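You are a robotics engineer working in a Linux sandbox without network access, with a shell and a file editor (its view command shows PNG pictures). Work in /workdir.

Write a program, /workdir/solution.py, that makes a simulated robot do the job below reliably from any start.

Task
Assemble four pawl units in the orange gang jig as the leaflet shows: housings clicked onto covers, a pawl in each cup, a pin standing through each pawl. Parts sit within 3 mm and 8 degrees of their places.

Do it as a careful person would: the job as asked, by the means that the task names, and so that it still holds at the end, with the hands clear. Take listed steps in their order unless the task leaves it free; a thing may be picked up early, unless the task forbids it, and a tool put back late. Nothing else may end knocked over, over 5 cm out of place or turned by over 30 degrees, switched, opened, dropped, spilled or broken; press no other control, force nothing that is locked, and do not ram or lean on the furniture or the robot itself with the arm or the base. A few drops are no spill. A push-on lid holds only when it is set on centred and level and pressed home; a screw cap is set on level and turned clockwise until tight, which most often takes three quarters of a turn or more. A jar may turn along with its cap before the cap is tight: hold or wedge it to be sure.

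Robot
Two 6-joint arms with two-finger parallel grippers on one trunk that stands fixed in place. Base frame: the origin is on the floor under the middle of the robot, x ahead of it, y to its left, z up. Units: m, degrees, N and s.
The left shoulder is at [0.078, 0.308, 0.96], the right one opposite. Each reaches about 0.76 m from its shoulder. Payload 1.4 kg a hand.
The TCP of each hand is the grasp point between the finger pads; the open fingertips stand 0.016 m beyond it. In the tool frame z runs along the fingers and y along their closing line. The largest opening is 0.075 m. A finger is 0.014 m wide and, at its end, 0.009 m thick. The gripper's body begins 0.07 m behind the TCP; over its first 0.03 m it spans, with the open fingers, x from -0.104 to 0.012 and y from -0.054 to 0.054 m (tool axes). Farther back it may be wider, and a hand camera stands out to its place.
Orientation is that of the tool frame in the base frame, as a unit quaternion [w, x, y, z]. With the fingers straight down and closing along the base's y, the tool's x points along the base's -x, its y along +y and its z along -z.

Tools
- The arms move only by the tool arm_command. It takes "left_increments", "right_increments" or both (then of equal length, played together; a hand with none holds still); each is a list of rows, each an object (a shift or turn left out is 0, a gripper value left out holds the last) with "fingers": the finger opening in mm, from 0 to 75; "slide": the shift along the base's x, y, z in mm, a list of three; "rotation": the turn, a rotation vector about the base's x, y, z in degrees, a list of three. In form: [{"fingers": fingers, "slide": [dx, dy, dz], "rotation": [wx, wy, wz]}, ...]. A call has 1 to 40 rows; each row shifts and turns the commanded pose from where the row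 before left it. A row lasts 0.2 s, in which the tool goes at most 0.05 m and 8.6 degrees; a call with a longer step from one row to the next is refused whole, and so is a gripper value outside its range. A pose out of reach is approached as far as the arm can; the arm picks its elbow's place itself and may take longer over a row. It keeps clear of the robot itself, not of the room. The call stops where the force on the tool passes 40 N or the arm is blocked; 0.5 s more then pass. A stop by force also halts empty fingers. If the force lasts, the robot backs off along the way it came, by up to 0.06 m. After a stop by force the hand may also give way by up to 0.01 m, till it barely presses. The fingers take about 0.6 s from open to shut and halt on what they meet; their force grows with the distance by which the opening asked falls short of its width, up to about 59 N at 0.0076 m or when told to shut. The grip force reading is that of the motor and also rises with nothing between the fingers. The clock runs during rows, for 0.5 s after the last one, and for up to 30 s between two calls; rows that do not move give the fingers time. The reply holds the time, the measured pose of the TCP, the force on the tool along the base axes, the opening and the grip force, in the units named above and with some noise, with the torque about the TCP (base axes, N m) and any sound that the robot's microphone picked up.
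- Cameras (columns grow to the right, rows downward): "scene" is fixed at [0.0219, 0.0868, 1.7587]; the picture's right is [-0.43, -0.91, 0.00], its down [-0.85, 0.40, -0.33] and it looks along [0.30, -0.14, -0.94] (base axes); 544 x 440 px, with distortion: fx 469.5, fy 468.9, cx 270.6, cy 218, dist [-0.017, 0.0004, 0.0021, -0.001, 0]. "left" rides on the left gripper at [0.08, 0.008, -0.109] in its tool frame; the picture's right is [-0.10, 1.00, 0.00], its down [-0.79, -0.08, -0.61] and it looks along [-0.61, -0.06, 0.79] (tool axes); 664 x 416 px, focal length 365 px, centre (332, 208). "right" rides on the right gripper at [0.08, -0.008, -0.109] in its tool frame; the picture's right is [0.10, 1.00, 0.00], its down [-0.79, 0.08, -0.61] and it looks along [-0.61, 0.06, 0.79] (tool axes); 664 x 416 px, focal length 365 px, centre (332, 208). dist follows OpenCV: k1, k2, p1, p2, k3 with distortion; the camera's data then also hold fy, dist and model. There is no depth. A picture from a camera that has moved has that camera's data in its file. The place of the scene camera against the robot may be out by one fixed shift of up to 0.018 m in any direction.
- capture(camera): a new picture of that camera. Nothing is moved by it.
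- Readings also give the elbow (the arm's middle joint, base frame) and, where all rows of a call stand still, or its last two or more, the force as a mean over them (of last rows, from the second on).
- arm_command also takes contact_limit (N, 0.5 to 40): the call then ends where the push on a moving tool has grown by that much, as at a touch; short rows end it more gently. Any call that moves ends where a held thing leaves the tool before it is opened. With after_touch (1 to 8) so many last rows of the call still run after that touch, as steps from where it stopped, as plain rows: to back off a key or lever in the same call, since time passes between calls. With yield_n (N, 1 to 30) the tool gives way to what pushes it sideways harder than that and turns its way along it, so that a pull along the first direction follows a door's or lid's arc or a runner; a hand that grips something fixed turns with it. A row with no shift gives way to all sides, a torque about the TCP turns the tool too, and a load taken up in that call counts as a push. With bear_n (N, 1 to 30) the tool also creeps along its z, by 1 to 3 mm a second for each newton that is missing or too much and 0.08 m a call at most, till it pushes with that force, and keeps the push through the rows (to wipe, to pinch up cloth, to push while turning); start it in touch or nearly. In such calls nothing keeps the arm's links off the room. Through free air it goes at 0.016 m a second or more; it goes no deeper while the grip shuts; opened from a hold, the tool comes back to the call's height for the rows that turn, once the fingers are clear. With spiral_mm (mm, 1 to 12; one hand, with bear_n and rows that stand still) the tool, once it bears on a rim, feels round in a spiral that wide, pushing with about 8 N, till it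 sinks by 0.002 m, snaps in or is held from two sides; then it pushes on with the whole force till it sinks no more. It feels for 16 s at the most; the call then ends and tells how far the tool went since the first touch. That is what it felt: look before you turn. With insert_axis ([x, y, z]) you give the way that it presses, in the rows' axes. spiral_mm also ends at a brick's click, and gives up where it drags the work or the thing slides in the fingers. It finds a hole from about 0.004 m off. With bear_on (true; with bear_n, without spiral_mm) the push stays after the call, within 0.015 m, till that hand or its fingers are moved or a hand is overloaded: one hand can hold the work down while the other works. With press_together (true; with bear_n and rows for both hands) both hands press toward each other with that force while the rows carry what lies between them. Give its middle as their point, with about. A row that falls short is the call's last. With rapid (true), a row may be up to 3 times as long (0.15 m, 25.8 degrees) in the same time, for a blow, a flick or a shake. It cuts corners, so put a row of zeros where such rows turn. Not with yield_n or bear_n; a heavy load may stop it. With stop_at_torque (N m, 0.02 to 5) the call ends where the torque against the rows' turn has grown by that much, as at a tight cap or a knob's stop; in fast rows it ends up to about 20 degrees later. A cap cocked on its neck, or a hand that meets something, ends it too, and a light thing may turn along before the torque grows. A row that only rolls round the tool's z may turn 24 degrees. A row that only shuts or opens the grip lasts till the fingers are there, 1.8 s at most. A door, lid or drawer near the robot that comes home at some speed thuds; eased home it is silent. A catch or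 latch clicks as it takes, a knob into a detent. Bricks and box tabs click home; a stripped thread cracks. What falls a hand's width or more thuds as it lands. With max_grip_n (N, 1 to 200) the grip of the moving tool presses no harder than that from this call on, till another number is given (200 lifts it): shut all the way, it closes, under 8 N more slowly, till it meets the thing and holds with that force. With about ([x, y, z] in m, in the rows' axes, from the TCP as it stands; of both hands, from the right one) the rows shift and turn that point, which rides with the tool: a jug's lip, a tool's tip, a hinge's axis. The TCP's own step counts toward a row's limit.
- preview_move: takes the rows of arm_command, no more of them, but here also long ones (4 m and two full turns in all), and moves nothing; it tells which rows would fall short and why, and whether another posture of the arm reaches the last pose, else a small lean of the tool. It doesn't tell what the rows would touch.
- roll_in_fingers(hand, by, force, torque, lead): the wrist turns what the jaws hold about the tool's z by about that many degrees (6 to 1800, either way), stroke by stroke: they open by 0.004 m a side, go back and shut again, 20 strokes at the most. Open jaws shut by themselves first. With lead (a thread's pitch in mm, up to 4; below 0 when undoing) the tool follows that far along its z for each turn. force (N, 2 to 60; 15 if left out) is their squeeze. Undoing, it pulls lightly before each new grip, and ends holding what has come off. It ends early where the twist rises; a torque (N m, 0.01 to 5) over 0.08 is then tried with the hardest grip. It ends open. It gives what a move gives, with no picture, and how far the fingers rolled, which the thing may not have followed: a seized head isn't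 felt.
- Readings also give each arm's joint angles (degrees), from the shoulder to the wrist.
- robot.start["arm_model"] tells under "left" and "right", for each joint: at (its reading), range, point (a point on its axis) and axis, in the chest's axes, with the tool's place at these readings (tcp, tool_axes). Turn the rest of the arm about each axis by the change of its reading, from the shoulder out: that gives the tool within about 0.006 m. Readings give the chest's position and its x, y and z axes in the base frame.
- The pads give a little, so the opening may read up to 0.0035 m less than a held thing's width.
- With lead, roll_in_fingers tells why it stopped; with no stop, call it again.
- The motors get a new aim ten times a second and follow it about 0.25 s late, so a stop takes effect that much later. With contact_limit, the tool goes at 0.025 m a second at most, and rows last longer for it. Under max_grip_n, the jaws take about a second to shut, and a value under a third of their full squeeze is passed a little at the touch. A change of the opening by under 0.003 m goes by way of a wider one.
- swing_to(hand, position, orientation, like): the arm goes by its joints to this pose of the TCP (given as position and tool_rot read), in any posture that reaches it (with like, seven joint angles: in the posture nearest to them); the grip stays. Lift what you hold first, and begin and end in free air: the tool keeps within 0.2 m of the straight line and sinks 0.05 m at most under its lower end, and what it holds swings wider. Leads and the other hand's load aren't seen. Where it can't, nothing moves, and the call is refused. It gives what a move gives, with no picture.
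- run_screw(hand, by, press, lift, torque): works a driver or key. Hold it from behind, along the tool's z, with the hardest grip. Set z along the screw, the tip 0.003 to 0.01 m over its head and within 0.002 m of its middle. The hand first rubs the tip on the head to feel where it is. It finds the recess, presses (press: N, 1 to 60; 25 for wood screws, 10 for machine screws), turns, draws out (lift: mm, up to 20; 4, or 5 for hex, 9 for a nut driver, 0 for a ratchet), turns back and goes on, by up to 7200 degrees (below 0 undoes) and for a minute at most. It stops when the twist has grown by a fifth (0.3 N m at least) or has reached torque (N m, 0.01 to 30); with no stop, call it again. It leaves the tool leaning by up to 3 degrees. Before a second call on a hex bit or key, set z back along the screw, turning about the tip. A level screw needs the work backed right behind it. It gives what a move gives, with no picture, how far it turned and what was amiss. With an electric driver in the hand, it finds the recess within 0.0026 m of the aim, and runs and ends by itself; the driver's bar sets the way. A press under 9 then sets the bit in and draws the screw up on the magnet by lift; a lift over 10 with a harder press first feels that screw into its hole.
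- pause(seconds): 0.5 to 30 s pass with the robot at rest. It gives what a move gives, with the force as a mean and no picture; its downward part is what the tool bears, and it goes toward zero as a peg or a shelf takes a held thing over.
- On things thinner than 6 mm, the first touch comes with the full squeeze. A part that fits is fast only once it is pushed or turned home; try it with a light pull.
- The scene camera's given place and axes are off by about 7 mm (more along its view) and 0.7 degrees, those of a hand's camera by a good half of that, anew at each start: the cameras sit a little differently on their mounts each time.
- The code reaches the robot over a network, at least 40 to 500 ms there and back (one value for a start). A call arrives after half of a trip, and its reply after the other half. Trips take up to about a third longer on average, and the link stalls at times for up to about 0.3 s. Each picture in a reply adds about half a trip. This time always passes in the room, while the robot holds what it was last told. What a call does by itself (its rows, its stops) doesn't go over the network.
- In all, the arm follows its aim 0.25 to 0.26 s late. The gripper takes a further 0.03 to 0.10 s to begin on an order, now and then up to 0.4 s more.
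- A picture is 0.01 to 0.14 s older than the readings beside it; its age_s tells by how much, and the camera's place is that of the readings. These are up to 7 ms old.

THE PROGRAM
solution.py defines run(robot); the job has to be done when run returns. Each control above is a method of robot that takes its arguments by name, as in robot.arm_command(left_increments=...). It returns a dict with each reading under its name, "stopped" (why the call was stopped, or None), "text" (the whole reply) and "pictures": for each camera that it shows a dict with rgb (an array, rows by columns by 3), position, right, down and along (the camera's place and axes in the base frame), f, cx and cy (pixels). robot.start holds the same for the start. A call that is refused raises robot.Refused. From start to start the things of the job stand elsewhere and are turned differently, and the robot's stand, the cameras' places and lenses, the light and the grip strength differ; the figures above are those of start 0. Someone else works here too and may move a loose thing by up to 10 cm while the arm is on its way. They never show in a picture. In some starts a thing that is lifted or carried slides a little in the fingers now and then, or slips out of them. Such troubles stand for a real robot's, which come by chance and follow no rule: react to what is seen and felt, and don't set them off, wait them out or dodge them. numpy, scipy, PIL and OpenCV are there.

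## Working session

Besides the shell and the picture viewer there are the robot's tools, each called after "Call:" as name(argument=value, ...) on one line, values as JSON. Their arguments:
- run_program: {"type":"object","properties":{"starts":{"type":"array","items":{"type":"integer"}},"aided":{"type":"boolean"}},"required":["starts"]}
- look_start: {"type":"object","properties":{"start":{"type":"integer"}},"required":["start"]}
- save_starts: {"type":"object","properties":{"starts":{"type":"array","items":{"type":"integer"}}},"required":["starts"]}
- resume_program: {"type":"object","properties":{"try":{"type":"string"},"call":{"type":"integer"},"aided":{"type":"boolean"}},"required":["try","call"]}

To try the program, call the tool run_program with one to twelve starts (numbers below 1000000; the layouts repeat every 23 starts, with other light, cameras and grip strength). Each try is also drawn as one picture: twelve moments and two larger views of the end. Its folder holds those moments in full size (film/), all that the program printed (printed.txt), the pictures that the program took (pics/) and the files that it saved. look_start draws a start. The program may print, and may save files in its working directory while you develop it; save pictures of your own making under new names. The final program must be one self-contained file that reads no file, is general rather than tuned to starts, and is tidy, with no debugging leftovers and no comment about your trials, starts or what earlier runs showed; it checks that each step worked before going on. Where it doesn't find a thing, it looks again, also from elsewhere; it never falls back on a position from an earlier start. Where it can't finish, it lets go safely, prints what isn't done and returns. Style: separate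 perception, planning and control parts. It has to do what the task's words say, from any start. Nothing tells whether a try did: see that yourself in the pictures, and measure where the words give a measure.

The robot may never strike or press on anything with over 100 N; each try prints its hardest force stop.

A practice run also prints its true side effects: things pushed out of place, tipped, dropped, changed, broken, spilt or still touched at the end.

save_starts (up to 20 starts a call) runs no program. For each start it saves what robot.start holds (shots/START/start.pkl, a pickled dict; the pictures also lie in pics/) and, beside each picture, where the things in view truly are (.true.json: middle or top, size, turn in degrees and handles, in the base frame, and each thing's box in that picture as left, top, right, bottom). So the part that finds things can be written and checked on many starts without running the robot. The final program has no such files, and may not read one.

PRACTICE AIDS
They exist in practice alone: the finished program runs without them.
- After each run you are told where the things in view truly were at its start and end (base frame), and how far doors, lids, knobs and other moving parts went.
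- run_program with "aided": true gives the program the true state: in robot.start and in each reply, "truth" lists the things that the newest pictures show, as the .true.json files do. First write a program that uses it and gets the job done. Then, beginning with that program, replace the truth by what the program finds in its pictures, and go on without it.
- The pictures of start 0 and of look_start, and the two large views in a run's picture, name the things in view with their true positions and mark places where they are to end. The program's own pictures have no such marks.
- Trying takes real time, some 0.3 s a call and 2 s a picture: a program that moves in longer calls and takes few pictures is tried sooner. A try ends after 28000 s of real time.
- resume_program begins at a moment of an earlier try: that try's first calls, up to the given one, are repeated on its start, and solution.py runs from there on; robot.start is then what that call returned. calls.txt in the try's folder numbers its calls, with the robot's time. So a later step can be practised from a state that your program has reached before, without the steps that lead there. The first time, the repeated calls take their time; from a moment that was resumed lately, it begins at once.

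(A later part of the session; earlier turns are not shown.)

Call:
run_program(starts=[113,114,116,120,121,122,125,126])

```text
start 113: the program ran to its end; ended at 1787 s after 838 calls; force stops 0; side effects: none; picture: runs/044_start113/film.png
truly, at the start (base frame, m): small cover middle [0.451, -0.192, 0.75], turned -175.0 degrees; hub pawl middle [0.545, 0.304, 0.761], turned -90.0 degrees; pivot pin middle [0.545, -0.134, 0.76], turned -90.0 degrees; small cover middle [0.344, -0.172, 0.75], turned 106.0 degrees; hub pawl middle [0.546, 0.26, 0.761], turned -50.0 degrees; pivot pin middle [0.545, -0.178, 0.76], turned -90.0 degrees; small cover middle [0.644, -0.329, 0.75], turned 16.0 degrees; hub pawl middle [0.547, 0.218, 0.761], turned -10.0 degrees; pivot pin middle [0.545, -0.222, 0.76], turned -90.0 degrees; small cover middle [0.444, -0.296, 0.75], turned -77.0 degrees; hub pawl middle [0.545, 0.162, 0.753], turned 22.0 degrees; small housing middle [0.617, 0.4, 0.757], turned 81.0 degrees; small housing middle [0.321, 0.393, 0.757], turned -176.0 degrees; small housing middle [0.334, 0.241, 0.757], turned -90.0 degrees; small housing middle [0.453, 0.349, 0.757], turned 113.0 degrees
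truly, at the end (base frame, m): small cover middle [0.346, -0.03, 0.767], turned 2.0 degrees; hub pawl middle [0.314, 0.086, 0.791], turned 1.0 degrees; small cover middle [0.45, -0.03, 0.767], turned -2.0 degrees; hub pawl middle [0.42, -0.012, 0.791], turned -2.0 degrees; pivot pin middle [0.418, -0.012, 0.793], turned -75.0 degrees; small cover middle [0.45, 0.07, 0.767], turned 1.0 degrees; hub pawl middle [0.315, -0.014, 0.791], turned 4.0 degrees; pivot pin middle [0.312, 0.086, 0.793], turned -29.0 degrees; small cover middle [0.346, 0.07, 0.767], turned 1.0 degrees; hub pawl middle [0.419, 0.087, 0.791], turned 0.0 degrees; pivot pin middle [0.417, 0.088, 0.793], turned 169.0 degrees; small housing middle [0.445, -0.03, 0.794], turned -2.0 degrees; small housing middle [0.341, 0.07, 0.794], turned 1.0 degrees; small housing middle [0.445, 0.07, 0.794], turned 0.0 degrees; small housing middle [0.341, -0.03, 0.794], turned 3.0 degrees
Trouble: a cover is not where it was.

start 114: the program ran to its end; ended at 2111 s after 995 calls; force stops 0; side effects: none; picture: runs/044_start114/film.png
truly, at the start (base frame, m): small cover middle [0.478, 0.031, 0.75], turned 35.0 degrees; hub pawl middle [0.482, 0.252, 0.753], turned -91.0 degrees; pivot pin middle [0.495, -0.184, 0.76], turned -90.0 degrees; small cover middle [0.304, -0.433, 0.75], turned -114.0 degrees; hub pawl middle [0.496, 0.21, 0.761], turned -50.0 degrees; small cover middle [0.378, -0.226, 0.75], turned 104.0 degrees; hub pawl middle [0.497, 0.168, 0.761], turned -10.0 degrees; pivot pin middle [0.495, -0.272, 0.76], turned -90.0 degrees; small cover middle [0.476, -0.437, 0.75], turned -67.0 degrees; hub pawl middle [0.481, 0.109, 0.755], turned -143.0 degrees;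 pivot pin middle [0.495, -0.316, 0.76], turned -90.0 degrees; small housing middle [0.252, 0.122, 0.757], turned -143.0 degrees; small housing middle [0.271, 0.251, 0.757], turned -123.0 degrees; small housing middle [0.395, 0.195, 0.757], turned 168.0 degrees; small housing middle [0.545, 0.339, 0.757], turned 4.0 degrees; leaflet middle [0.678, -0.133, 0.873], turned -90.0 degrees
truly, at the end (base frame, m): small cover middle [0.399, -0.08, 0.767], turned 1.0 degrees; hub pawl middle [0.265, 0.037, 0.791], turned 0.0 degrees; pivot pin middle [0.367, 0.038, 0.793], turned -16.0 degrees; small cover middle [0.295, -0.08, 0.767], turned 2.0 degrees; hub pawl middle [0.368, -0.063, 0.791], turned 1.0 degrees; pivot pin middle [0.366, -0.063, 0.793], turned -75.0 degrees; small cover middle [0.4, 0.02, 0.767], turned -2.0 degrees; hub pawl middle [0.369, 0.038, 0.791], turned -2.0 degrees; pivot pin middle [0.263, 0.037, 0.793], turned -166.0 degrees; small cover middle [0.296, 0.02, 0.767], turned 0.0 degrees; hub pawl middle [0.264, -0.064, 0.791], turned 2.0 degrees; pivot pin middle [0.262, -0.064, 0.793], turned -79.0 degrees; small housing middle [0.395, 0.02, 0.794], turned -2.0 degrees; small housing middle [0.29, -0.08, 0.794], turned 2.0 degrees; small housing middle [0.291, 0.02, 0.794], turned 0.0 degrees; small housing middle [0.394, -0.08, 0.794], turned 1.0 degrees
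Trouble: a pin does not sit well.
Trouble: the fingers did not get hold of a pin.

start 116: the program ran to its end; ended at 3232 s after 1501 calls; force stops 0; side effects: none; picture: runs/044_start116/film.png
truly, at the start (base frame, m): small cover middle [0.503, -0.093, 0.75], turned 12.0 degrees; hub pawl middle [0.606, 0.349, 0.755], turned -94.0 degrees; pivot pin middle [0.595, -0.084, 0.76], turned -90.0 degrees; small cover middle [0.372, -0.157, 0.75], turned 15.0 degrees; hub pawl middle [0.596, 0.31, 0.761], turned -50.0 degrees; pivot pin middle [0.595, -0.128, 0.76], turned -90.0 degrees; small cover middle [0.495, -0.205, 0.75], turned -21.0 degrees; hub pawl middle [0.597, 0.268, 0.761], turned -10.0 degrees; pivot pin middle [0.595, -0.172, 0.76], turned -90.0 degrees; small cover middle [0.662, -0.306, 0.75], turned 23.0 degrees; hub pawl middle [0.612, 0.216, 0.752], turned 57.0 degrees; small housing middle [0.391, 0.248, 0.757], turned -99.0 degrees; small housing middle [0.377, 0.35, 0.757], turned 6.0 degrees; small housing middle [0.516, 0.301, 0.757], turned -3.0 degrees; small housing middle [0.466, 0.455, 0.757], turned 18.0 degrees
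truly, at the end (base frame, m): small cover middle [0.395, 0.019, 0.767], turned -1.0 degrees; hub pawl middle [0.365, 0.138, 0.791], turned -2.0 degrees; pivot pin middle [0.363, 0.138, 0.793], turned -92.0 degrees; small cover middle [0.5, 0.02, 0.767], turned 0.0 degrees; hub pawl middle [0.365, 0.037, 0.791], turned 3.0 degrees; small cover middle [0.396, 0.12, 0.767], turned -2.0 degrees; hub pawl middle [0.469, 0.037, 0.791], turned 0.0 degrees; pivot pin middle [0.58, -0.141, 0.75], turned 171.0 degrees; small cover middle [0.5, 0.12, 0.767], turned 1.0 degrees; hub pawl middle [0.468, 0.137, 0.791], turned 3.0 degrees; small housing middle [0.495, 0.12, 0.794], turned 0.0 degrees; small housing middle [0.391, 0.12, 0.794], turned -2.0 degrees; small housing middle [0.39, 0.02, 0.794], turned -1.0 degrees; small housing middle [0.495, 0.02, 0.794], turned 0.0 degrees; leaflet middle [0.739, 0.03, 0.873], turned -90.0 degrees
~~~~~~~^^
  File "solution.py", line 2875, in assemble
    self.repeat(functools.partial(self.advance, kind), 32)
    ~~~~~~~~~~~^^^^^^^^^^^^^^^^^^^^^^^^^^^^^^^^^^^^^^^^^^^
  File "solution.py", line 2862, in repeat
    if not step():
           ~~~~^^
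  File "solution.py", line 2995, in g
    r=f(*a,**k)
  File "solution.py", line 2849, in advance
    self.take_stock(kind)
    ~~~~~~~~~~~~~~~^^^^^^
  File "solution.py", line 2821, in take_stock
    self.lookout.search(other, widely=other == kind and not self.loose(kind))
    ~~~~~~~~~~~~~~~~~~~^^^^^^^^^^^^^^^^^^^^^^^^^^^^^^^^^^^^^^^^^^^^^^^^^^^^^^
  File "solution.py", line 2370, in search
    self.search_widely(kind, leads)
    ~~~~~~~~~~~~~~~~~~^^^^^^^^^^^^^
  File "solution.py", line 2385, in search_widely
    self.search_around(kind, place)
    ~~~~~~~~~~~~~~~~~~^^^^^^^^^^^^^
  File "solution.py", line 2995, in g
    r=f(*a,**k)
  File "solution.py", line 2357, in search_around
    discover_pins(self.scene, self.close_views(place, 185, 2, self.rounds))
                              ~~~~~~~~~~~~~~~~^^^^^^^^^^^^^^^^^^^^^^^^^^^^
  File "solution.py", line 2302, in close_views
    views += filter(None, [self.view(target, distance, yaw=yaw, tilt=tilt, avoid=seen_along)])
                           ~~~~~~~~~^^^^^^^^^^^^^^^^^^^^^^^^^^^^^^^^^^^^^^^^^^^^^^^^^^^^^^^^
  File "solution.py", line 2283, in view
    return self.view_from(side, plans[side][1])
           ~~~~~~~~~~~~~~^^^^^^^^^^^^^^^^^^^^^^
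  File "solution.py", line 2291, in view_from
    arm.travel(tool, fingers=75)
    ~~~~~~~~~~^^^^^^^^^^^^^^^^^^
  File "solution.py", line 2250, in travel
    self.move(waypoint, not far, 42 if far else 25)
    ~~~~~~~~~^^^^^^^^^^^^^^^^^^^^^^^^^^^^^^^^^^^^^^
  File "solution.py", line 2953, in _move
    p0=s.rig.tool()[:3,3]; r=_mv(s,tool,*a,**k); T=s.rig.tool()
                             ~~~^^^^^^^^^^^^^^^
  File "solution.py", line 2161, in move
    reply = self.command(rows[first:first + 39] + [{}])
  File "solution.py", line 2982, in _command
    aim=s.aim; r=_cmd(s,rows,**o)
                 ~~~~^^^^^^^^^^^^
  File "solution.py", line 2100, in command
    reply = self.send(rows, **options)
  File "solution.py", line 2088, in send
    reply = self.robot.arm_command(**{self.side + "_increments": rows}, **options)
  File "solution.py", line 2935, in g
    if _N['calls']>_N.get('cap',1e9): raise RuntimeError('call cap')
                                      ^^^^^^^^^^^^^^^^^^^^^^^^^^^^^^
RuntimeError: call cap

start 120: the program ran to its end; ended at 2104 s after 1041 calls; force stops 0; side effects: none; picture: runs/044_start120/film.png
truly, at the start (base frame, m): small cover middle [0.583, -0.052, 0.75], turned 90.0 degrees; hub pawl middle [0.583, 0.296, 0.753], turned -96.0 degrees; small cover middle [0.39, -0.268, 0.75], turned -158.0 degrees; hub pawl middle [0.596, 0.26, 0.761], turned -50.0 degrees; small cover middle [0.507, -0.257, 0.75], turned 125.0 degrees; hub pawl middle [0.582, 0.212, 0.753], turned -31.0 degrees; pivot pin middle [0.595, -0.222, 0.76], turned -90.0 degrees; small cover middle [0.385, -0.136, 0.75], turned 122.0 degrees; hub pawl middle [0.583, 0.171, 0.756], turned 34.0 degrees; pivot pin middle [0.595, -0.266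, 0.76], turned -90.0 degrees; small housing middle [0.371, 0.241, 0.757], turned -12.0 degrees; small housing middle [0.403, 0.436, 0.757], turned -41.0 degrees; small housing middle [0.501, 0.241, 0.757], turned -5.0 degrees; small housing middle [0.584, 0.414, 0.757], turned -163.0 degrees
truly, at the end (base frame, m): small cover middle [0.395, -0.03, 0.767], turned 1.0 degrees; hub pawl middle [0.468, 0.087, 0.791], turned -1.0 degrees; pivot pin middle [0.362, -0.013, 0.793], turned -104.0 degrees; small cover middle [0.5, 0.07, 0.767], turned 0.0 degrees; hub pawl middle [0.363, -0.013, 0.791], turned 1.0 degrees; pivot pin middle [0.465, -0.013, 0.793], turned -103.0 degrees; small cover middle [0.396, 0.07, 0.767], turned 1.0 degrees; hub pawl middle [0.364, 0.086, 0.791], turned 1.0 degrees; pivot pin middle [0.362, 0.086, 0.793], turned -121.0 degrees; small cover middle [0.499, -0.03, 0.767], turned 2.0 degrees; hub pawl middle [0.467, -0.013, 0.791], turned 1.0 degrees; small housing middle [0.39, -0.03, 0.794], turned 1.0 degrees; small housing middle [0.494, 0.07, 0.794], turned 0.0 degrees; small housing middle [0.391, 0.07, 0.794], turned 1.0 degrees; small housing middle [0.494, -0.03, 0.794], turned 1.0 degrees
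Trouble: a housing is not where it was.

start 121: the program ran to its end; ended at 1789 s after 923 calls; force stops 0; side effects: none; picture: runs/044_start121/film.png
truly, at the start (base frame, m): small cover middle [0.319, -0.154, 0.75], turned 30.0 degrees; hub pawl middle [0.545, 0.304, 0.761], turned -90.0 degrees; pivot pin middle [0.545, -0.134, 0.76], turned -90.0 degrees; small cover middle [0.319, -0.313, 0.75], turned 43.0 degrees; hub pawl middle [0.546, 0.26, 0.761], turned -50.0 degrees; pivot pin middle [0.545, -0.178, 0.76], turned -90.0 degrees; small cover middle [0.422, -0.215, 0.75], turned 93.0 degrees; hub pawl middle [0.559, 0.228, 0.753], turned -35.0 degrees; pivot pin middle [0.545, -0.222, 0.76], turned -90.0 degrees; small cover middle [0.45, -0.374, 0.75], turned 94.0 degrees; hub pawl middle [0.56, 0.162, 0.752], turned 68.0 degrees; pivot pin middle [0.545, -0.266, 0.76], turned -90.0 degrees; small housing middle [0.307, 0.184, 0.757], turned 129.0 degrees; small housing middle [0.293, 0.323, 0.757], turned -129.0 degrees; small housing middle [0.649, 0.332, 0.757], turned 74.0 degrees; small housing middle [0.444, 0.261, 0.757], turned 103.0 degrees
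truly, at the end (base frame, m): small cover middle [0.45, -0.03, 0.767], turned -1.0 degrees; hub pawl middle [0.316, -0.013, 0.791], turned -1.0 degrees; small cover middle [0.346, 0.07, 0.767], turned 0.0 degrees; hub pawl middle [0.314, 0.087, 0.791], turned 1.0 degrees; pivot pin middle [0.313, 0.087, 0.793], turned -14.0 degrees; small cover middle [0.346, -0.03, 0.767], turned -1.0 degrees; hub pawl middle [0.419, 0.088, 0.791], turned -2.0 degrees; pivot pin middle [0.417, -0.013, 0.793], turned -44.0 degrees; small cover middle [0.45, 0.07, 0.767], turned -2.0 degrees; hub pawl middle [0.419, -0.013, 0.791], turned -1.0 degrees; pivot pin middle [0.417, 0.088, 0.793], turned -45.0 degrees; small housing middle [0.341, 0.07, 0.794], turned 1.0 degrees; small housing middle [0.341, -0.03, 0.794], turned -1.0 degrees; small housing middle [0.445, -0.03, 0.794], turned -1.0 degrees; small housing middle [0.445, 0.07, 0.794], turned -2.0 degrees
Trouble: a housing is not where it was.

start 122: the program ran to its end; ended at 1716 s after 920 calls; force stops 0; side effects: none; picture: runs/044_start122/film.png
truly, at the start (base frame, m): small cover middle [0.308, -0.145, 0.75], turned -175.0 degrees; hub pawl middle [0.558, 0.299, 0.755], turned -90.0 degrees; pivot pin middle [0.545, -0.134, 0.76], turned -90.0 degrees; small cover middle [0.334, -0.394, 0.75], turned -54.0 degrees; hub pawl middle [0.546, 0.26, 0.761], turned -50.0 degrees; pivot pin middle [0.545, -0.178, 0.76], turned -90.0 degrees; small cover middle [0.442, -0.222, 0.75], turned 154.0 degrees; hub pawl middle [0.533, 0.22, 0.757], turned -16.0 degrees; pivot pin middle [0.545, -0.222, 0.76], turned -90.0 degrees; small cover middle [0.654, -0.273, 0.75], turned -56.0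 degrees; hub pawl middle [0.547, 0.175, 0.761], turned 30.0 degrees; pivot pin middle [0.545, -0.266, 0.76], turned -90.0 degrees; small housing middle [0.396, 0.22, 0.757], turned 53.0 degrees; small housing middle [0.307, 0.379, 0.757], turned 152.0 degrees; small housing middle [0.537, 0.096, 0.757], turned 103.0 degrees; small housing middle [0.422, 0.376, 0.757], turned 180.0 degrees
truly, at the end (base frame, m): small cover middle [0.346, -0.031, 0.767], turned -1.0 degrees; hub pawl middle [0.315, 0.088, 0.791], turned -1.0 degrees; pivot pin middle [0.313, -0.013, 0.793], turned 137.0 degrees; small cover middle [0.345, 0.07, 0.767], turned -2.0 degrees; hub pawl middle [0.315, -0.013, 0.791], turned -1.0 degrees; small cover middle [0.45, -0.03, 0.767], turned -1.0 degrees; hub pawl middle [0.42, -0.012, 0.791], turned -2.0 degrees; pivot pin middle [0.313, 0.088, 0.793], turned 166.0 degrees; small cover middle [0.449, 0.07, 0.767], turned 2.0 degrees; hub pawl middle [0.417, 0.085, 0.791], turned 3.0 degrees; pivot pin middle [0.416, 0.085, 0.793], turned 45.0 degrees; small housing middle [0.444, 0.07, 0.794], turned 3.0 degrees; small housing middle [0.445, -0.03, 0.794], turned -2.0 degrees; small housing middle [0.34, 0.07, 0.794], turned -1.0 degrees; small housing middle [0.341, -0.03, 0.794], turned -1.0 degrees

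start 125: the simulator could not run this start; take another

start 126: the program ran to its end; ended at 1509 s after 860 calls; force stops 0; side effects: none; picture: runs/044_start126/film.png
truly, at the start (base frame, m): small cover middle [0.386, -0.346, 0.75], turned -46.0 degrees; hub pawl middle [0.495, 0.354, 0.761], turned -90.0 degrees; pivot pin middle [0.495, -0.084, 0.76], turned -90.0 degrees; small cover middle [0.337, -0.211, 0.75], turned -147.0 degrees; hub pawl middle [0.488, 0.324, 0.756], turned 118.0 degrees; pivot pin middle [0.495, -0.128, 0.76], turned -90.0 degrees; small cover middle [0.494, -0.012, 0.75], turned -112.0 degrees; hub pawl middle [0.497, 0.268, 0.761], turned -10.0 degrees; pivot pin middle [0.495, -0.172, 0.76], turned -90.0 degrees; small cover middle [0.386, -0.092, 0.75], turned 16.0 degrees; hub pawl middle [0.497, 0.225, 0.761], turned 30.0 degrees; pivot pin middle [0.495, -0.216, 0.76], turned -90.0 degrees; small housing middle [0.272, 0.23, 0.757], turned -3.0 degrees; small housing middle [0.381, 0.422, 0.757], turned 152.0 degrees; small housing middle [0.419, 0.229, 0.757], turned 90.0 degrees; small housing middle [0.612, 0.436, 0.757], turned 67.0 degrees
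truly, at the end (base frame, m): small cover middle [0.296, 0.12, 0.767], turned 0.0 degrees; hub pawl middle [0.265, 0.037, 0.791], turned 1.0 degrees; pivot pin middle [0.367, 0.036, 0.793], turned -76.0 degrees; small cover middle [0.296, 0.02, 0.767], turned 0.0 degrees; hub pawl middle [0.368, 0.137, 0.791], turned 1.0 degrees; pivot pin middle [0.263, 0.036, 0.793], turned -166.0 degrees; small cover middle [0.399, 0.12, 0.767], turned 1.0 degrees; hub pawl middle [0.265, 0.137, 0.791], turned 0.0 degrees; pivot pin middle [0.263, 0.137, 0.793], turned -117.0 degrees; small cover middle [0.4, 0.02, 0.767], turned 0.0 degrees; hub pawl middle [0.369, 0.036, 0.791], turned 0.0 degrees; pivot pin middle [0.366, 0.137, 0.793], turned 179.0 degrees; small housing middle [0.395, 0.02, 0.794], turned 0.0 degrees; small housing middle [0.291, 0.02, 0.794], turned 1.0 degrees; small housing middle [0.394, 0.12, 0.794], turned 1.0 degrees; small housing middle [0.291, 0.12, 0.794], turned 0.0 degrees
```

```bash
cd /workdir; ls -d runs/044*; ls -la --time-style=full-iso runs/044_start*/log.txt; cat runs/044_start116/printed.txt | grep -v "^ " | head -20; grep -n "TROUBLE\|EXAMINED pin\|GRIP.* pin\|PICKED\|TEXT\|LOSE" runs/044_start116/log.txt | tail -50 | cut -c1-190; tail -3 runs/044_start125/log.txt | cut -c1-200
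```

```text
runs/044_start113
runs/044_start114
runs/044_start116
runs/044_start120
runs/044_start121
runs/044_start122
runs/044_start125
runs/044_start126
-rw-r--r-- 1 agent agent  78659 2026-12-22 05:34:27.100150823 +0000 runs/044_start113/log.txt
-rw-r--r-- 1 agent agent  91418 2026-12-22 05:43:34.748169698 +0000 runs/044_start114/log.txt
-rw-r--r-- 1 agent agent 117575 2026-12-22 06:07:19.564218803 +0000 runs/044_start116/log.txt
-rw-r--r-- 1 agent agent  97485 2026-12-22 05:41:22.284165132 +0000 runs/044_start120/log.txt
-rw-r--r-- 1 agent agent  86350 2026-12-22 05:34:30.556150942 +0000 runs/044_start121/log.txt
-rw-r--r-- 1 agent agent  86232 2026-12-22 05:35:27.660152910 +0000 runs/044_start122/log.txt
-rw-r--r-- 1 agent agent  72974 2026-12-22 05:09:26.168099095 +0000 runs/044_start125/log.txt
-rw-r--r-- 1 agent agent  81521 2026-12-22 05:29:43.564141051 +0000 runs/044_start126/log.txt
Trouble: a pin did not go into its place.
Trouble: the fingers did not get hold of a pin.
Traceback (most recent call last):
RuntimeError: call cap
56:[36 114s] PICKED cover w 57.3 inhand [ 0.1  0.1 -1.   0.3 -0.3  0.5]
83:[58 160s] PICKED cover w 57.4 inhand [-0.5  0.  -0.7  0.1 -0.  -0.5]
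112:[84 212s] PICKED cover w 57.4 inhand [ 0.2  0.1 -0.8  0.3 -0.1 -0. ]
141:[108 262s] PICKED cover w 57.2 inhand [ 1.   0.1 -1.   0.5  0.4  0. ]
168:[130 318s] PICKED housing w 21.2 inhand [ 0.5 -0.1 -1.3 -0.7 -0.2  0.1]
176:[137 334s] TEXT None | left joints allow a turn about the tool's z of: [190.0, -50.0] / heard: snap
197:[159 372s] PICKED housing w 21.4 inhand [ 0.5  0.   0.   0.1  0.3 -0. ]
206:[167 391s] TEXT None | left joints allow a turn about the tool's z of: [120.0, -120.0] / heard: snap
225:[183 422s] PICKED housing w 21.1 inhand [ 0.8 -0.1 -1.3 -0.4  0.   0.2]
233:[190 438s] TEXT None | left joints allow a turn about the tool's z of: [110.0, -130.0] / heard: snap
254:[210 475s] PICKED housing w 21.5 inhand [ 0.6  0.1 -0.   0.4 -0.4 -0.1]
263:[218 494s] TEXT None | left joints allow a turn about the tool's z of: [40.0, -10.0] / heard: snap
304:[247 573s] PICKED pawl w 6.6 inhand [ 0.1  0.  -1.9  0.   0.5  2. ]
339:[294 662s] PICKED pawl w 6.4 inhand [ 0.2  0.2 -1.6  0.2  0.6  0.6]
376:[349 763s] PICKED pawl w 2.3 inhand [ 0.4  0.1 -0.4  0.2 -1.8  0.1]
391:[370 799s] LOSE pawl [351.23 238.45   7.75]
417:[394 858s] PICKED pawl w 6.4 inhand [ 0.9  0.  -0.5  0.1  0.1 -2.8]
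454:[445 952s] PICKED pawl w 6.3 inhand [-0.4  0.3 -1.6  1.1 -0.6  0.9]
466:[465 984s] LOSE pawl [351.41 359.97   7.06]
492:[487 1040s] PICKED pawl w 6.5 inhand [ 0.6  0.1 -0.4 -0.1 -0.  -0.6]
513:[517 1087s] GRIP pin [586.8 -82.    7.4] yaw 0.5 tilt 0.3 right True w 5 tip [ 1.8  0.5 19.9] roll 0 goal [354.4 138.9  41. ] yaw -15.8 tilt 0.1 lean 24 24
532:[534 1128s] PICKED pin w 3.6 inhand [ 0.5  0.  -0.6  0.   0.  -0.1]
568:[599 1223s] EXAMINED pin [-0.4 -0.1  0.3] yaw 0.5 tilt 0.8 [ 0.75 60.31] at [354. 139.] hyaw False shank True
571:[599 1223s] GRIP pin [ 587.5 -125.6    7.4] yaw 0.5 tilt 0.8 right True w 5 tip [ 1.8  0.  19.9] roll 0 goal [354.5  37.7  40.9] yaw 150.4 tilt 0.1 lean 25 24
589:[619 1263s] PICKED pin w 3.5 inhand [-0.8 -0.  -0.7 -0.1  0.   0. ]
622:[681 1348s] EXAMINED pin [-0.   0.2 -0.5] yaw -0.7 tilt 1.0 [ 0.95 58.77] at [459.  38.] hyaw False shank True
625:[681 1348s] GRIP pin [ 587.9 -169.7    7.3] yaw 0.5 tilt 1.1 right True w 5 tip [ 0.4 -0.4 19.5] roll 0 goal [354.5  37.7  41. ] yaw 30.4 tilt 0.2 lean 9 8
644:[699 1386s] PICKED pin w 3.5 inhand [-0.2  0.   0.1  0.   0.1 -0.3]
865:[1094 2098s] TROUBLE a pin did not go into its place
930:[1202 2351s] GRIP pin [ 588.  -122.9   23.3] yaw 0.3 tilt 8.4 right True w 5 tip [ 1.8  0.  19.9] roll 0 goal [353.7  37.3  41.2] yaw -43.7 tilt 0.2 lean 22 24
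959:[1241 2452s] LOSE pin [ 588.65 -124.52   35.68]
960:[1241 2452s] TROUBLE the fingers did not get hold of a pin
976:[1254 2506s] EXAMINED pin NONE
990:[1265 2559s] EXAMINED pin NONE
1002:[1272 2596s] GRIP pin [ 589.  -212.3    6.7] yaw 0.6 tilt 0.2 right True w 5 tip [ 1.2  0.3 19.7] roll 0 goal [353.7  37.5  41.3] yaw -58.7 tilt 0.2 lean 16 16
1020:[1289 2640s] PICKED pin w 3.5 inhand [ 0.  -0.  -1.5 -0.2  0.4 -0.1]
1097:[1429 2946s] EXAMINED pin [ 0.1  0.1 -0.3] yaw -0.3 tilt 0.7 [ 0.88 56.59] at [353.  37.] hyaw False shank True
1159:[1487 3172s] EXAMINED pin NONE
[831 1493s] move r [ 537.8 -277.5  115. ] by 39.2 err [ 0.06 -0.34 -2.46] rot [-0.    0.07 -0.01] F [-0.1, -0.1, -0.8] w 3.3
[832 1497s] move r [412.2  70.7 120.2] by 370.6 err [-0.25 -1.49 -0.86] rot [-0.17  0.16 -0.3 ] F [-3.7, -3.9, 0.2] w 3.3
[833 1497s] tip [-1.  0.] 0.32 - [0. 0. 0.] foot [ 6.6  0.1 36.9] sd [0.8 0.7 0.4]
```

```bash
cd /workdir; grep -n "TROUBLE\|EXAMINED pin\|GRIP.* pin\|TEXT\|LOSE" runs/044_start114/log.txt | tail -30 | cut -c1-190
```

```text
198:[168 380s] TEXT None | left joints allow a turn about the tool's z of: [10.0, -220.0] / heard: snap
229:[199 441s] TEXT None | left joints allow a turn about the tool's z of: [80.0, -150.0] / heard: snap
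261:[235 499s] TEXT None | left joints allow a turn about the tool's z of: [230.0, -10.0] / heard: snap
291:[261 543s] TEXT None | left joints allow a turn about the tool's z of: [50.0, 0.0] / heard: snap
432:[412 867s] LOSE pawl [268.   198.42   4.7 ]
510:[513 1038s] LOSE pawl [266.6  138.29   9.51]
562:[579 1155s] GRIP pin [ 503.5 -172.9    6.9] yaw 1.3 tilt 0.7 right True w 5 tip [ 0.3 -0.5 19.5] roll 0 goal [373.  -53.6  40.8] yaw -164.6 tilt 0.3 lean 7 8
611:[635 1253s] EXAMINED pin [ 0.1  0.1 -0.2] yaw -0.5 tilt 0.2 [ 0.86 62.07] at [371.  46.] hyaw False shank True
614:[635 1253s] GRIP pin [ 504.2 -217.2    6.9] yaw 1.3 tilt 0.8 right True w 5 tip [ 0.6 -0.2 19.5] roll 0 goal [372.8 -53.9  40.7] yaw 150.4 tilt 0.3 lean 7 8
667:[721 1374s] EXAMINED pin [ 0.  -0.  -0.6] yaw -0.1 tilt 0.4 [ 0.93 59.59] at [372. -55.] hyaw False shank True
670:[721 1374s] GRIP pin [ 505.2 -261.3    7.1] yaw 1.3 tilt 0.6 right True w 5 tip [ 0.2  0.6 19.5] roll 0 goal [268.1 -58.5  41.5] yaw 77.4 tilt 0.3 lean 7 8
725:[804 1563s] EXAMINED pin [ 0.2  0.4 -0.1] yaw -0.2 tilt 1.4 [ 0.87 48.1 ] at [267.  43.] hyaw False shank True
728:[804 1563s] GRIP pin [ 506.5 -305.1    6.7] yaw 1.3 tilt 0.7 right True w 5 tip [ 0.6 -0.2 19.5] roll 0 goal [268.3 -58.6  41.5] yaw 167.4 tilt 0.3 lean 7 8
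787:[910 1808s] EXAMINED pin [0.3 0.6 5.5] yaw -0.2 tilt 1.8 [ 0.86 48.79] at [268. -59.] hyaw False shank True
790:[910 1808s] TROUBLE a pin does not sit well
791:[910 1808s] GRIP pin [268.3 -58.   47.1] yaw 2.3 tilt 1.8 right True w 5 tip [-0.3  0.5 19.5] roll 0 goal [268.  -58.6  41.6] yaw 17.5 tilt 0.3 lean 7 8
819:[953 1924s] LOSE pin [268.35 -57.43  59.74]
820:[953 1924s] TROUBLE the fingers did not get hold of a pin
833:[964 1966s] EXAMINED pin [ 0.1  0.6 -0.4] yaw 0.1 tilt 2.1 [ 0.84 60.24] at [268. -59.] hyaw False shank True
841:[970 1994s] EXAMINED pin [ 0.  -0.1 -0. ] yaw -0.4 tilt 0.2 [ 0.88 63.94] at [372. -55.] hyaw False shank True
851:[976 2021s] EXAMINED pin [ 0.   0.2 -0.2] yaw 0.0 tilt 0.5 [ 0.91 52.09] at [372.  46.] hyaw False shank True
864:[985 2061s] EXAMINED pin [ 0.2  0.6 -0.3] yaw 0.1 tilt 1.8 [ 0.76 67.44] at [268. -59.] hyaw False shank True
877:[994 2097s] EXAMINED pin [ 0.3  0.3 -0. ] yaw -0.2 tilt 1.2 [ 0.8  63.22] at [267.  43.] hyaw False shank True
```

```bash
cd /workdir; sed -n '644,720p' runs/044_start116/log.txt | cut -c1-175
```

```text
[699 1386s] PICKED pin w 3.5 inhand [-0.2  0.   0.1  0.   0.1 -0.3]
[700 1390s] move r [ 547.4 -178.4  115. ] by 55.1 err [-0.68 -0.56 -1.42] rot [-0.07  0.16 -0.16] F [2.2, 0.1, 0.4] w 3.5
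[701 1394s] move r [355.2  37.9 119.6] by 289.3 err [-0.37 -0.49 -0.07] rot [ 0.19  0.21 -0.33] F [2.0, 2.1, 0.0] w 3.5
[702 1394s] tip [0.5 8. ] 0.21 - [0. 0. 0.] foot [-3.2 -0.  36.5] sd [0.8 0.8 0.4]
[702 1394s] look right 0.7s shift [1.1  0.38] jig0.81/867 hou0.82/946 hou0.84/1063 paw0.95/94 pin0.89/21 paw0.88/63
[703 1397s] move r [355.4  37.8  98.9] by 19.4 err [-0.28 -1.02  0.27] rot [-0.21 -0.09 -0.07] F [-0.2, 0.1, 1.2] w 3.5
[704 1397s] tip [0.5 7.8] 0.37 - [0. 0. 0.] foot [-3.2 -0.  36.5] sd [0.8 0.8 0.4]
[704 1397s] look right 0.8s shift [0.65 0.17] jig0.80/928 hou0.80/954 hou0.84/1103 paw0.97/64 pin0.80/25 paw0.88/66
[705 1401s] move r [356.7  37.7  98.9] by 1.6 err [-0.16  0.55 -0.18] rot [-0.17 -0.14  0.06] F [0.0, -0.9, -0.5] w 3.5
[706 1401s] tip [0.5 7.5] 0.45 used [-3.5  0.6 -0.6] foot [-6.7  0.6 36. ] sd [0.4 0.3 0.6]
[706 1401s] look right 0.8s shift [0.31 0.13] jig0.82/916 hou0.82/967 hou0.86/1105 paw0.98/50 pin0.75/21 paw0.88/63
[707 1404s] move r [355.1  37.9  98.7] by 1.8 err [-1.16 -0.09 -0.39] rot [0.09 0.92 0.14] F [-0.6, 0.7, -0.3] w 3.5
[708 1404s] tip [0.2 1.5] 0.58 - [0. 0. 0.] foot [-6.7  0.6 36. ] sd [0.4 0.4 0.6]
[708 1404s] look right 0.8s shift [0.75 0.44] jig0.82/964 hou0.80/1080 hou0.82/1156 paw0.99/29 pin0.78/20 paw0.89/74
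[709 1408s] move r [351.9  38.1  98.7] by 3.6 err [-0.54  0.44  0.85] rot [-0.01  0.01  0.19] F [0.7, 1.4, 0.1] w 3.5
[710 1408s] tip [0.2 1.5] 0.56 - [0. 0. 0.] foot [-6.7  0.6 36. ] sd [0.4 0.4 0.6]
[710 1408s] look right 0.8s shift [0.25 0.23] jig0.84/976 hou0.76/1046 hou0.81/1153 paw0.97/41 pin0.62/26 paw0.91/76
[719 1418s] creep True n 9 from [ 0.9 -0.1  3.5] to [-0.8 -0.9 -0.2]
[720 1418s] tip [0.2 1.5] 0.49 - [0. 0. 0.] foot [-6.7  0.6 36. ] sd [0.5 0.4 0.6]
[720 1418s] look right 0.5s shift [0.66 0.2 ] jig0.83/978 hou0.76/1015 hou0.80/1181 paw0.98/48 pin0.71/25 paw0.90/78
[721 1420s] creep True n 1 from [-0.3 -1.3 -0.9] to [0.5 0.4 0.4]
[722 1420s] tip [0.2 1.5] 0.57 - [0. 0. 0.] foot [-6.7  0.6 36. ] sd [0.5 0.4 0.6]
[722 1420s] look right 0.7s shift [0.19 0.1 ] jig0.83/982 hou0.78/1042 hou0.82/1180 paw0.98/43 pin0.69/25 paw0.93/74
[726 1426s] creep True n 4 from [0.7 0.4 0.4] to [-0.   0.4  0.8]
[727 1426s] tip [0.2 1.5] 0.53 - [0. 0. 0.] foot [-6.7  0.6 36. ] sd [0.5 0.5 0.6]
[727 1426s] look right 0.7s shift [0.27 0.15] jig0.84/987 hou0.77/1038 hou0.82/1171 paw0.98/46 pin0.72/23 paw0.88/74
[740 1441s] creep False n 13 from [0.5 0.4 9.4] to [1.  0.3 3.9]
[741 1441s] tip [0.2 1.5] 0.61 - [0. 0. 0.] foot [-6.7  0.6 36.1] sd [0.7 0.7 0.7]
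[741 1441s] look right 0.7s shift [0.39 0.3 ] jig0.82/995 hou0.77/1070 hou0.82/1204 paw0.70/32 pin0.77/23 paw0.89/80
[741 1441s] DOWN [ 1.3 -0.7  3.7] yaw 0.1 tilt 1.5 inhand [-6.7  0.6 36.1] w 3.5
[741 1441s] REST [0.9 0.3 8.5] -> [1.1 0.3 9.4]
[749 1450s] creep True n 8 from [ 0.   0.  -5.1] to [ 0.2  0.  -0.8]
[750 1450s] tip [0.2 1.5] 0.59 - [0. 0. 0.] foot [-6.5  0.6 35.7] sd [0.9 0.9 0.6]
[750 1450s] look right 0.6s shift [0.36 0.13] jig0.82/991 hou0.75/1064 hou0.81/1188 paw0.94/27 pin0.72/25 paw0.88/75
[751 1454s] move r [353.9  37.9  98.4] by 3.9 err [ 0.01 -0.16  0.37] rot [-0.13  0.23  0.05] F [1.3, 2.4, 0.4] w 3.5
[752 1454s] tip [0.2 1.5] 0.54 - [0. 0. 0.] foot [-6.5  0.6 35.7] sd [0.9 0.9 0.6]
[752 1454s] look right 0.7s shift [0.7  0.19] jig0.83/968 hou0.79/1074 hou0.82/1150 paw0.94/32 pin0.90/20 paw0.90/75
[753 1456s] move r [354.9  37.8  98.4] by 1.0 err [-0.46 -0.97 -0.41] rot [-0.21  0.11 -0.09] F [0.0, -0.5, -1.0] w 3.5
[754 1456s] tip [0.2 1.5] 0.58 - [0. 0. 0.] foot [-6.5  0.6 35.7] sd [0.9 0.9 0.6]
[754 1456s] look right 0.7s shift [0.33 0.13] jig0.84/959 hou0.79/1076 hou0.83/1153 paw0.95/30 pin0.82/20 paw0.89/74
[755 1460s] move r [353.1  38.   98.4] by 2.3 err [-0.1   0.32  0.28] rot [ 0.14 -0.01 -0.34] F [1.1, 1.0, -0.9] w 3.5
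[756 1460s] tip [0.2 1.5] 0.49 - [0. 0. 0.] foot [-6.5  0.6 35.7] sd [0.9 0.9 0.6]
[756 1460s] look right 0.7s shift [0.32 0.1 ] jig0.82/974 hou0.79/1086 hou0.84/1132 paw0.96/35 pin0.77/23 paw0.85/75
[760 1465s] creep True n 4 from [ 1.1 -0.1  3. ] to [0.4 0.9 1.2]
[761 1465s] tip [0.2 1.5] 0.47 - [0. 0. 0.] foot [-6.5  0.6 35.7] sd [1.  0.9 0.6]
[761 1465s] look right 0.6s shift [0.28 0.12] jig0.83/981 hou0.80/1054 hou0.84/1164 paw0.98/33 pin0.79/23 paw0.90/72
[764 1469s] creep True n 3 from [0.7 0.8 0.8] to [-0.1  0.1  0.9]
[765 1469s] tip [0.  1.5] 0.42 - [0. 0. 0.] foot [-6.5  0.6 35.7] sd [1.  0.9 0.6]
[765 1469s] look right 0.6s shift [0.39 0.12] jig0.83/975 hou0.78/1054 hou0.83/1161 paw0.99/36 pin0.74/22 paw0.91/74
[777 1483s] creep True n 12 from [0.3 0.2 9.7] to [ 0.1 -0.   0.5]
[778 1483s] tip [0.2 1.2] 0.57 - [0. 0. 0.] foot [-6.5  0.6 35.7] sd [1.1 1.1 0.7]
[778 1483s] look right 0.5s shift [0.92 0.25] jig0.82/997 hou0.79/1074 hou0.85/1220 paw0.76/28 pin0.78/25 paw0.86/80
[778 1483s] DOWN [ 0.2 -0.4 -0.3] yaw -0.3 tilt 1.4 inhand [-6.5  0.6 35.7] w 3.5
[778 1483s] REST [1.1 0.4 4.9] -> [1.1 0.4 4.9]
[781 1487s] creep True n 3 from [ 1.  -0.6  0.1] to [0.4 0.1 0.8]
[782 1487s] tip [0.2 1.5] 0.57 - [0. 0. 0.] foot [-6.5  0.6 35.7] sd [1.1 1.1 0.7]
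[782 1487s] look right 0.7s shift [0.19 0.13] jig0.84/989 hou0.78/1055 hou0.85/1213 paw0.78/31 pin0.79/25 paw0.90/78
[783 1489s] creep True n 1 from [0.8 0.1 0.9] to [ 0.2 -0.4  0.9]
[784 1489s] tip [0.2 1.2] 0.56 - [0. 0. 0.] foot [-6.5  0.6 35.7] sd [1.1 1.1 0.7]
[784 1489s] look right 0.6s shift [0.17 0.13] jig0.82/992 hou0.79/1049 hou0.85/1220 paw0.75/31 pin0.72/26 paw0.86/77
[796 1503s] creep False n 12 from [ 0.6 -0.4 10.6] to [0.5 1.5 7.6]
[797 1503s] tip [0.2 1.2] 0.56 - [0. 0. 0.] foot [-6.5  0.6 35.7] sd [1.2 1.2 0.8]
[797 1503s] look right 0.8s shift [0.42 0.3 ] jig0.84/999 hou0.76/1075 hou0.83/1246 paw0.86/24 pin0.71/26 paw0.92/77
[797 1503s] DOWN [1.6 0.3 7.8] yaw -0.6 tilt 2.1 inhand [-6.5  0.6 35.7] w 3.5
[797 1503s] REST [2.1 1.9 2.4] -> [1.8 1.9 0.2]
[816 1524s] creep True n 19 from [  0.   0. -12.] to [-0.1  0.3 -0.9]
[817 1524s] tip [0.2 2. ] 0.61 - [0. 0. 0.] foot [-6.5  0.6 36.2] sd [1.3 1.3 0.8]
[817 1524s] look right 4.0s shift [0.85 0.15] jig0.83/991 hou0.76/1050 hou0.81/1189 paw0.87/40 pin0.78/22 paw0.91/74
[818 1532s] move r [352.5  36.5  98.9] by 6.0 err [1.   0.08 1.11] rot [-0.18  0.03  0.01] F [0.0, 2.7, -0.3] w 3.5
[819 1532s] tip [0.2 2. ] 0.56 - [0. 0. 0.] foot [-6.5  0.6 36.2] sd [1.3 1.3 0.8]
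[819 1532s] look right 141.5s shift [1.09 0.14] jig0.84/962 hou0.79/1067 hou0.82/1159 paw0.99/35 pin0.81/23 paw0.91/76
[820 1534s] move r [353.4  36.4  98.9] by 0.2 err [-0.12  0.04 -0.06] rot [-0.19  0.05 -0.15] F [0.7, 1.1, 0.4] w 3.5
[821 1534s] tip [0.2 2. ] 0.55 - [0. 0. 0.] foot [-6.5  0.6 36.2] sd [1.4 1.3 0.8]
[821 1534s] look right 0.7s shift [0.08 0.09] jig0.84/962 hou0.81/1076 hou0.85/1144 paw0.99/37 pin0.83/23 paw0.92/76
[822 1541s] move r [351.6  36.5  98.9] by 1.9 err [ 0.6  -0.07  0.6 ] rot [ 0.09  0.08 -0.09] F [1.0, 0.7, 0.3] w 3.5
[823 1541s] tip [0.2 1.8] 0.54 - [0. 0. 0.] foot [-6.5  0.6 36.2] sd [1.4 1.3 0.8]
[823 1541s] look right 0.8s shift [0.46 0.08] jig0.84/962 hou0.78/1038 hou0.84/1147 paw0.99/40 pin0.80/23 paw0.93/75
```

```bash
cd /workdir; sed -n '850,932p' runs/044_start116/log.txt | cut -c1-175
```

```text
[1068 2045s] look right 0.6s shift [0.25 0.1 ] jig0.84/956 hou0.79/1070 hou0.82/1147 paw0.97/40 pin0.83/23 paw0.91/76
[1069 2050s] move r [352.4  35.9  98.6] by 1.9 err [-0.09  0.03 -0.63] rot [-0.13  0.18 -0.13] F [0.3, 0.7, -0.5] w 3.8
[1070 2050s] tip [2.2 7.2] 0.35 - [0. 0. 0.] foot [-6.7  0.6 35.9] sd [2.5 2.5 1.2]
[1070 2050s] look right 0.6s shift [0.25 0.08] jig0.85/963 hou0.81/1069 hou0.84/1151 paw0.96/46 pin0.79/23 paw0.87/74
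[1074 2061s] creep True n 4 from [ 1.1 -0.4  2.4] to [0.3 0.1 0.4]
[1075 2061s] tip [2.2 7.2] 0.37 - [0. 0. 0.] foot [-6.7  0.6 35.9] sd [2.5 2.5 1.2]
[1075 2061s] look right 0.7s shift [0.55 0.12] jig0.85/973 hou0.80/1038 hou0.84/1183 paw0.93/48 pin0.80/25 paw0.92/75
[1084 2080s] creep False n 9 from [ 0.4 -0.2  8.4] to [2.2 0.7 3.9]
[1085 2080s] tip [2.2 7.2] 0.4 - [0. 0. 0.] foot [-6.7  0.6 35.9] sd [2.6 2.5 1.2]
[1085 2080s] look right 0.8s shift [0.14 0.23] jig0.84/985 hou0.78/1095 hou0.80/1180 paw0.77/26 pin0.77/25 paw0.90/77
[1085 2080s] DOWN [ 2.6 -0.8  4.3] yaw -0.2 tilt 0.5 inhand [-6.7  0.6 35.8] w 3.8
[1085 2080s] REST [ 1.6 -0.1  5.3] -> [ 1.6 -0.1  5.3]
[1093 2098s] creep True n 8 from [ 0.   0.  -4.9] to [-0.7 -0.2 -0.4]
[1094 2098s] tip [2.2 7.2] 0.37 - [0. 0. 0.] foot [-6.7  0.6 35.8] sd [2.6 2.6 1.3]
[1094 2098s] look right 0.6s shift [0.66 0.14] jig0.85/980 hou0.79/1093 hou0.84/1168 paw0.97/39 pin0.87/22 paw0.92/74
[1094 2098s] TROUBLE a pin did not go into its place
[1096 2106s] move r [353.7  36.4 135.2] by 40.0 err [-0.44 -0.79  0.29] rot [0.11 0.   0.1 ] F [0.0, 0.2, -1.5] w 3.8
[1097 2106s] tip [2.5 7.2] 0.36 - [0. 0. 0.] foot [-6.7  0.6 35.8] sd [2.8 2.8 1.4]
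[1097 2106s] look right 0.7s shift [0.72 0.09] jig0.85/895 hou0.79/933 hou0.83/999 paw0.96/82 pin0.94/12 paw0.90/69
[1098 2114s] move r [ 585.4 -122.6   90. ] by 284.2 err [0.34 1.98 0.25] rot [0.21 0.24 0.26] F [-3.1, -1.6, 0.2] w 3.8
[1099 2116s] move r [ 585.4 -122.6   78.4] by 12.0 err [-0.46 -0.59 -1.9 ] rot [-0.24  0.38 -0.01] F [1.9, 0.4, -0.2] w 3.8
[1100 2116s] tip [0.5 1. ] 0.34 - [0. 0. 0.] foot [-6.7  0.6 35.8] sd [2.8 2.8 1.4]
[1100 2116s] look right 0.3s shift [0.77 0.09] rac0.77/1300 pin0.52/51
[1101 2121s] move r [ 585.4 -122.6   57.4] by 19.8 err [ 0.11 -0.06 -0.34] rot [-0.06  0.1  -0.06] F [-0.7, 1.0, 0.1] w 3.8
[1102 2121s] tip [0.5 1.2] 0.26 - [0. 0. 0.] foot [-6.7  0.6 35.8] sd [2.8 2.8 1.4]
[1102 2121s] look right 0.3s shift [0.66 0.07] rac0.76/1332 pin0.46/60
[1115 2147s] creep False n 13 from [ 0.3 -0.  14.2] to [ 2.1 -0.2  7.3]
[1116 2147s] tip [0.5 1. ] 0.38 - [0. 0. 0.] foot [-6.7  0.6 35.8] sd [2.9 2.8 1.4]
[1116 2147s] look right 0.4s shift [1.59 0.21] rac0.78/1339 pin0.48/63
[1116 2147s] DOWN [ 2.8 -0.3  8.3] yaw -0.1 tilt 0.5 inhand [-6.7  0.6 35.8] w 3.8
[1117 2152s] move r [ 587.9 -122.7   62.4] by 10.7 err [-0.56 -1.55 -0.82] rot [-0.12  0.39 -0.06] F [-1.4, 0.1, -0.5] w 3.8
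[1118 2152s] tip [0.5 1.2] 0.25 - [0. 0. 0.] foot [-6.7  0.6 35.8] sd [2.9 2.9 1.5]
[1118 2152s] look right 0.3s shift [0.35 0.07] rac0.78/1325 pin0.44/58
[1119 2156s] move r [ 585.4 -122.6   57.4] by 5.2 err [ 0.01 -0.58  0.66] rot [-0.04  0.01 -0.28] F [3.2, 1.1, 0.6] w 3.8
[1120 2156s] tip [0.2 1.2] 0.32 - [0. 0. 0.] foot [-6.7  0.6 35.8] sd [2.9 2.9 1.5]
[1120 2156s] look right 0.3s shift [0.09 0.08] rac0.78/1334 pin0.47/62
[1143 2202s] creep False n 23 from [ 0.2 -0.7 14.6] to [ 2.4 -1.3  7.1]
[1144 2202s] tip [0.5 1.2] 0.37 - [0. 0. 0.] foot [-6.7  0.6 35.8] sd [3.  2.9 1.5]
[1144 2202s] look right 0.3s shift [1.7  0.21] rac0.77/1335 pin0.47/63
[1144 2202s] DOWN [ 2.9 -0.5  8.3] yaw -0.3 tilt 0.8 inhand [-6.7  0.6 35.8] w 3.8
[1145 2207s] move r [ 587.8 -122.9   62.4] by 10.7 err [-0.56 -0.39 -1.19] rot [-0.14  0.38  0.  ] F [-2.2, -0.4, -0.4] w 3.8
[1146 2207s] tip [0.5 1.2] 0.25 - [0. 0. 0.] foot [-6.7  0.6 35.8] sd [3.  3.  1.5]
[1146 2207s] look right 0.4s shift [0.49 0.11] rac0.80/1319 pin0.46/59
[1147 2211s] move r [ 586.  -123.2   57.4] by 4.5 err [ 0.06 -1.1  -0.52] rot [-0.18 -0.28  0.05] F [2.9, 0.4, -0.7] w 3.8
[1148 2211s] tip [0.2 1.2] 0.31 - [0. 0. 0.] foot [-6.7  0.6 35.9] sd [3.  3.  1.5]
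[1148 2211s] look right 0.4s shift [0.53 0.06] rac0.80/1346 pin0.46/57
[1152 2221s] creep True n 4 from [ 0.6 -1.6  0.8] to [0.1 0.4 0.5]
[1153 2221s] tip [0.5 1.2] 0.36 - [0. 0. 0.] foot [-6.7  0.6 35.9] sd [3.  3.  1.5]
[1153 2221s] look right 0.4s shift [0.53 0.11] rac0.79/1339 pin0.50/60
[1169 2253s] creep False n 16 from [ 0.5  0.3 13.9] to [ 0.6 -0.2  7.4]
[1170 2253s] tip [0.5 1.2] 0.27 - [0. 0. 0.] foot [-6.7  0.6 35.9] sd [3.1 3.  1.6]
[1170 2253s] look right 0.3s shift [1.56 0.19] rac0.77/1349 pin0.48/64
[1170 2253s] DOWN [1.  0.1 8.3] yaw 0.0 tilt 0.6 inhand [-6.7  0.6 35.9] w 3.8
[1171 2258s] move r [ 586.7 -123.4   62.5] by 10.7 err [-0.86 -0.37 -1.91] rot [-0.1   0.25  0.08] F [0.3, -0.3, -0.3] w 3.8
[1172 2258s] tip [0.5 1.2] 0.37 - [0. 0. 0.] foot [-6.7  0.6 35.9] sd [3.1 3.1 1.6]
[1172 2258s] look right 0.3s shift [0.11 0.06] rac0.78/1332 pin0.45/61
[1173 2263s] fingers 12.9 12.6 jitter [0.3 0.2 1.2]
[1174 2266s] move r [ 586.2 -124.2   93. ] by 32.0 err [ 0.3  -0.91  0.5 ] rot [-0.02  0.   -0.01] F [-3.6, -1.3, -1.6] w 12.6
[1175 2266s] look right 0.3s shift [1.58 0.16] han0.87/691 rac0.81/1254 pin0.64/43 pin0.35/46
[1175 2266s] TWIST 2
[1175 2266s] TWISTING -25.0 right tip [0.  0.  5.7] lean 8
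[1176 2280s] move r [354.5  34.1 104.3] by 281.8 err [ 1.08 -0.13 -0.66] rot [-0.04 -0.01  0.08] F [1.6, 2.0, 0.1] w 12.6
[1177 2283s] fingers 15.6 15.7 jitter [-0.1 -0.6 -0.5]
[1178 2283s] look right 0.7s shift [0.75 0.4 ] han0.52/701 jig0.73/768 hou0.84/1011 hou0.86/995 paw0.76/92 pin0.73/28 paw0.86/40
[1179 2289s] move r [354.2  34.4  82.2] by 21.0 err [-0.47 -0.47  0.61] rot [ 0.04 -0.07 -0.01] F [0.7, 0.1, 1.2] w 15.7
[1180 2289s] look right 0.7s shift [0.52 0.18] han0.50/701 jig0.76/772 hou0.84/1018 hou0.88/1080 paw0.77/91 pin0.64/32 paw0.81/46
[1181 2294s] move r [354.2  34.6  72.8] by 9.5 err [0.62 0.4  0.99] rot [0.41 0.07 0.01] F [-1.2, -0.5, 1.2] w 15.7
[1182 2294s] look right 0.6s shift [0.53 0.2 ] han0.51/695 jig0.76/784 hou0.82/996 hou0.88/1093 paw0.68/78 pin0.66/32 paw0.80/44
[1193 2316s] creep False n 11 from [1.5 0.3 4.3] to [-0.3 -0.6  1.3]
[1194 2316s] look right 0.7s shift [0.69 0.15] han0.45/683 jig0.74/794 hou0.51/976 hou0.89/1109 paw0.76/72 pin0.58/33 paw0.78/46
[1195 2327s] carried [-0.8 -1.  -1.   0.  -0.1 -0. ]
[1196 2330s] move r [354.   35.5 104.4] by 32.0 err [-0.38 -0.75 -0.68] rot [-0.21  0.06  0.1 ] F [0.1, -0.4, -1.5] w 15.7
[1197 2330s] look right 0.6s shift [0.95 0.34] han0.59/701 jig0.82/634 hou0.76/586 hou0.82/1133 hou0.89/846 paw0.74/83 pin0.73/26 paw0.83/36
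[1198 2339s] move r [350.3  41.3 122.3] by 20.8 err [-2.06 -0.2  -0.16] rot [0.09 0.4  0.19] F [-0.9, -0.6, -0.9] w 15.7
[1199 2342s] fingers 75 74.9 jitter [0.1 0.1 0.2]
[1200 2342s] look right 0.6s shift [1.04 0.36] han0.86/639 jig0.69/943 hou0.74/414 hou0.78/1111 hou0.90/495 hou0.84/423 paw0.88/14 paw0.81/12
[1201 2351s] move r [367.5  32.3 101.2] by 28.8 err [-1.59 -0.41 -1.07] rot [-0.16  0.43 -0.05] F [2.9, 2.6, -0.6] w 74.9
[1202 2351s] look right 0.8s shift [0.46 0.22] han0.74/673 jig0.68/921 rac0.98/36 hou0.85/669 hou0.84/1210 hou0.80/715 hou0.83/114 paw0.89/66
[1202 2351s] adopt pawl 3 3 ('[355.1  36.3  46.1] yaw 9.4 tilt 0.3', array([  0.89, 294.52]))
[1202 2351s] EXAMINED pawl [ 1.4 -1.1 -0.6] yaw 8.1 tilt 0.1 [  0.89 294.52] at [354.  37.] hyaw 1.6 shank False
[1202 2351s] GRIP pin [ 588.  -122.9   23.3] yaw 0.3 tilt 8.4 right True w 5 tip [ 1.8  0.  19.9] roll 0 goal [353.7  37.3  41.2] yaw -43.7 tilt 0.2 lean 22 24
[1203 2362s] fingers 12.9 14.0 jitter [-0.  -0.4  0.3]
[1204 2365s] move r [365.6  31.  115. ] by 15.2 err [ 0.74  0.37 -0.35] rot [-0.06 -0.09 -0.01] F [-0.5, 0.4, -0.9] w 12.8
```

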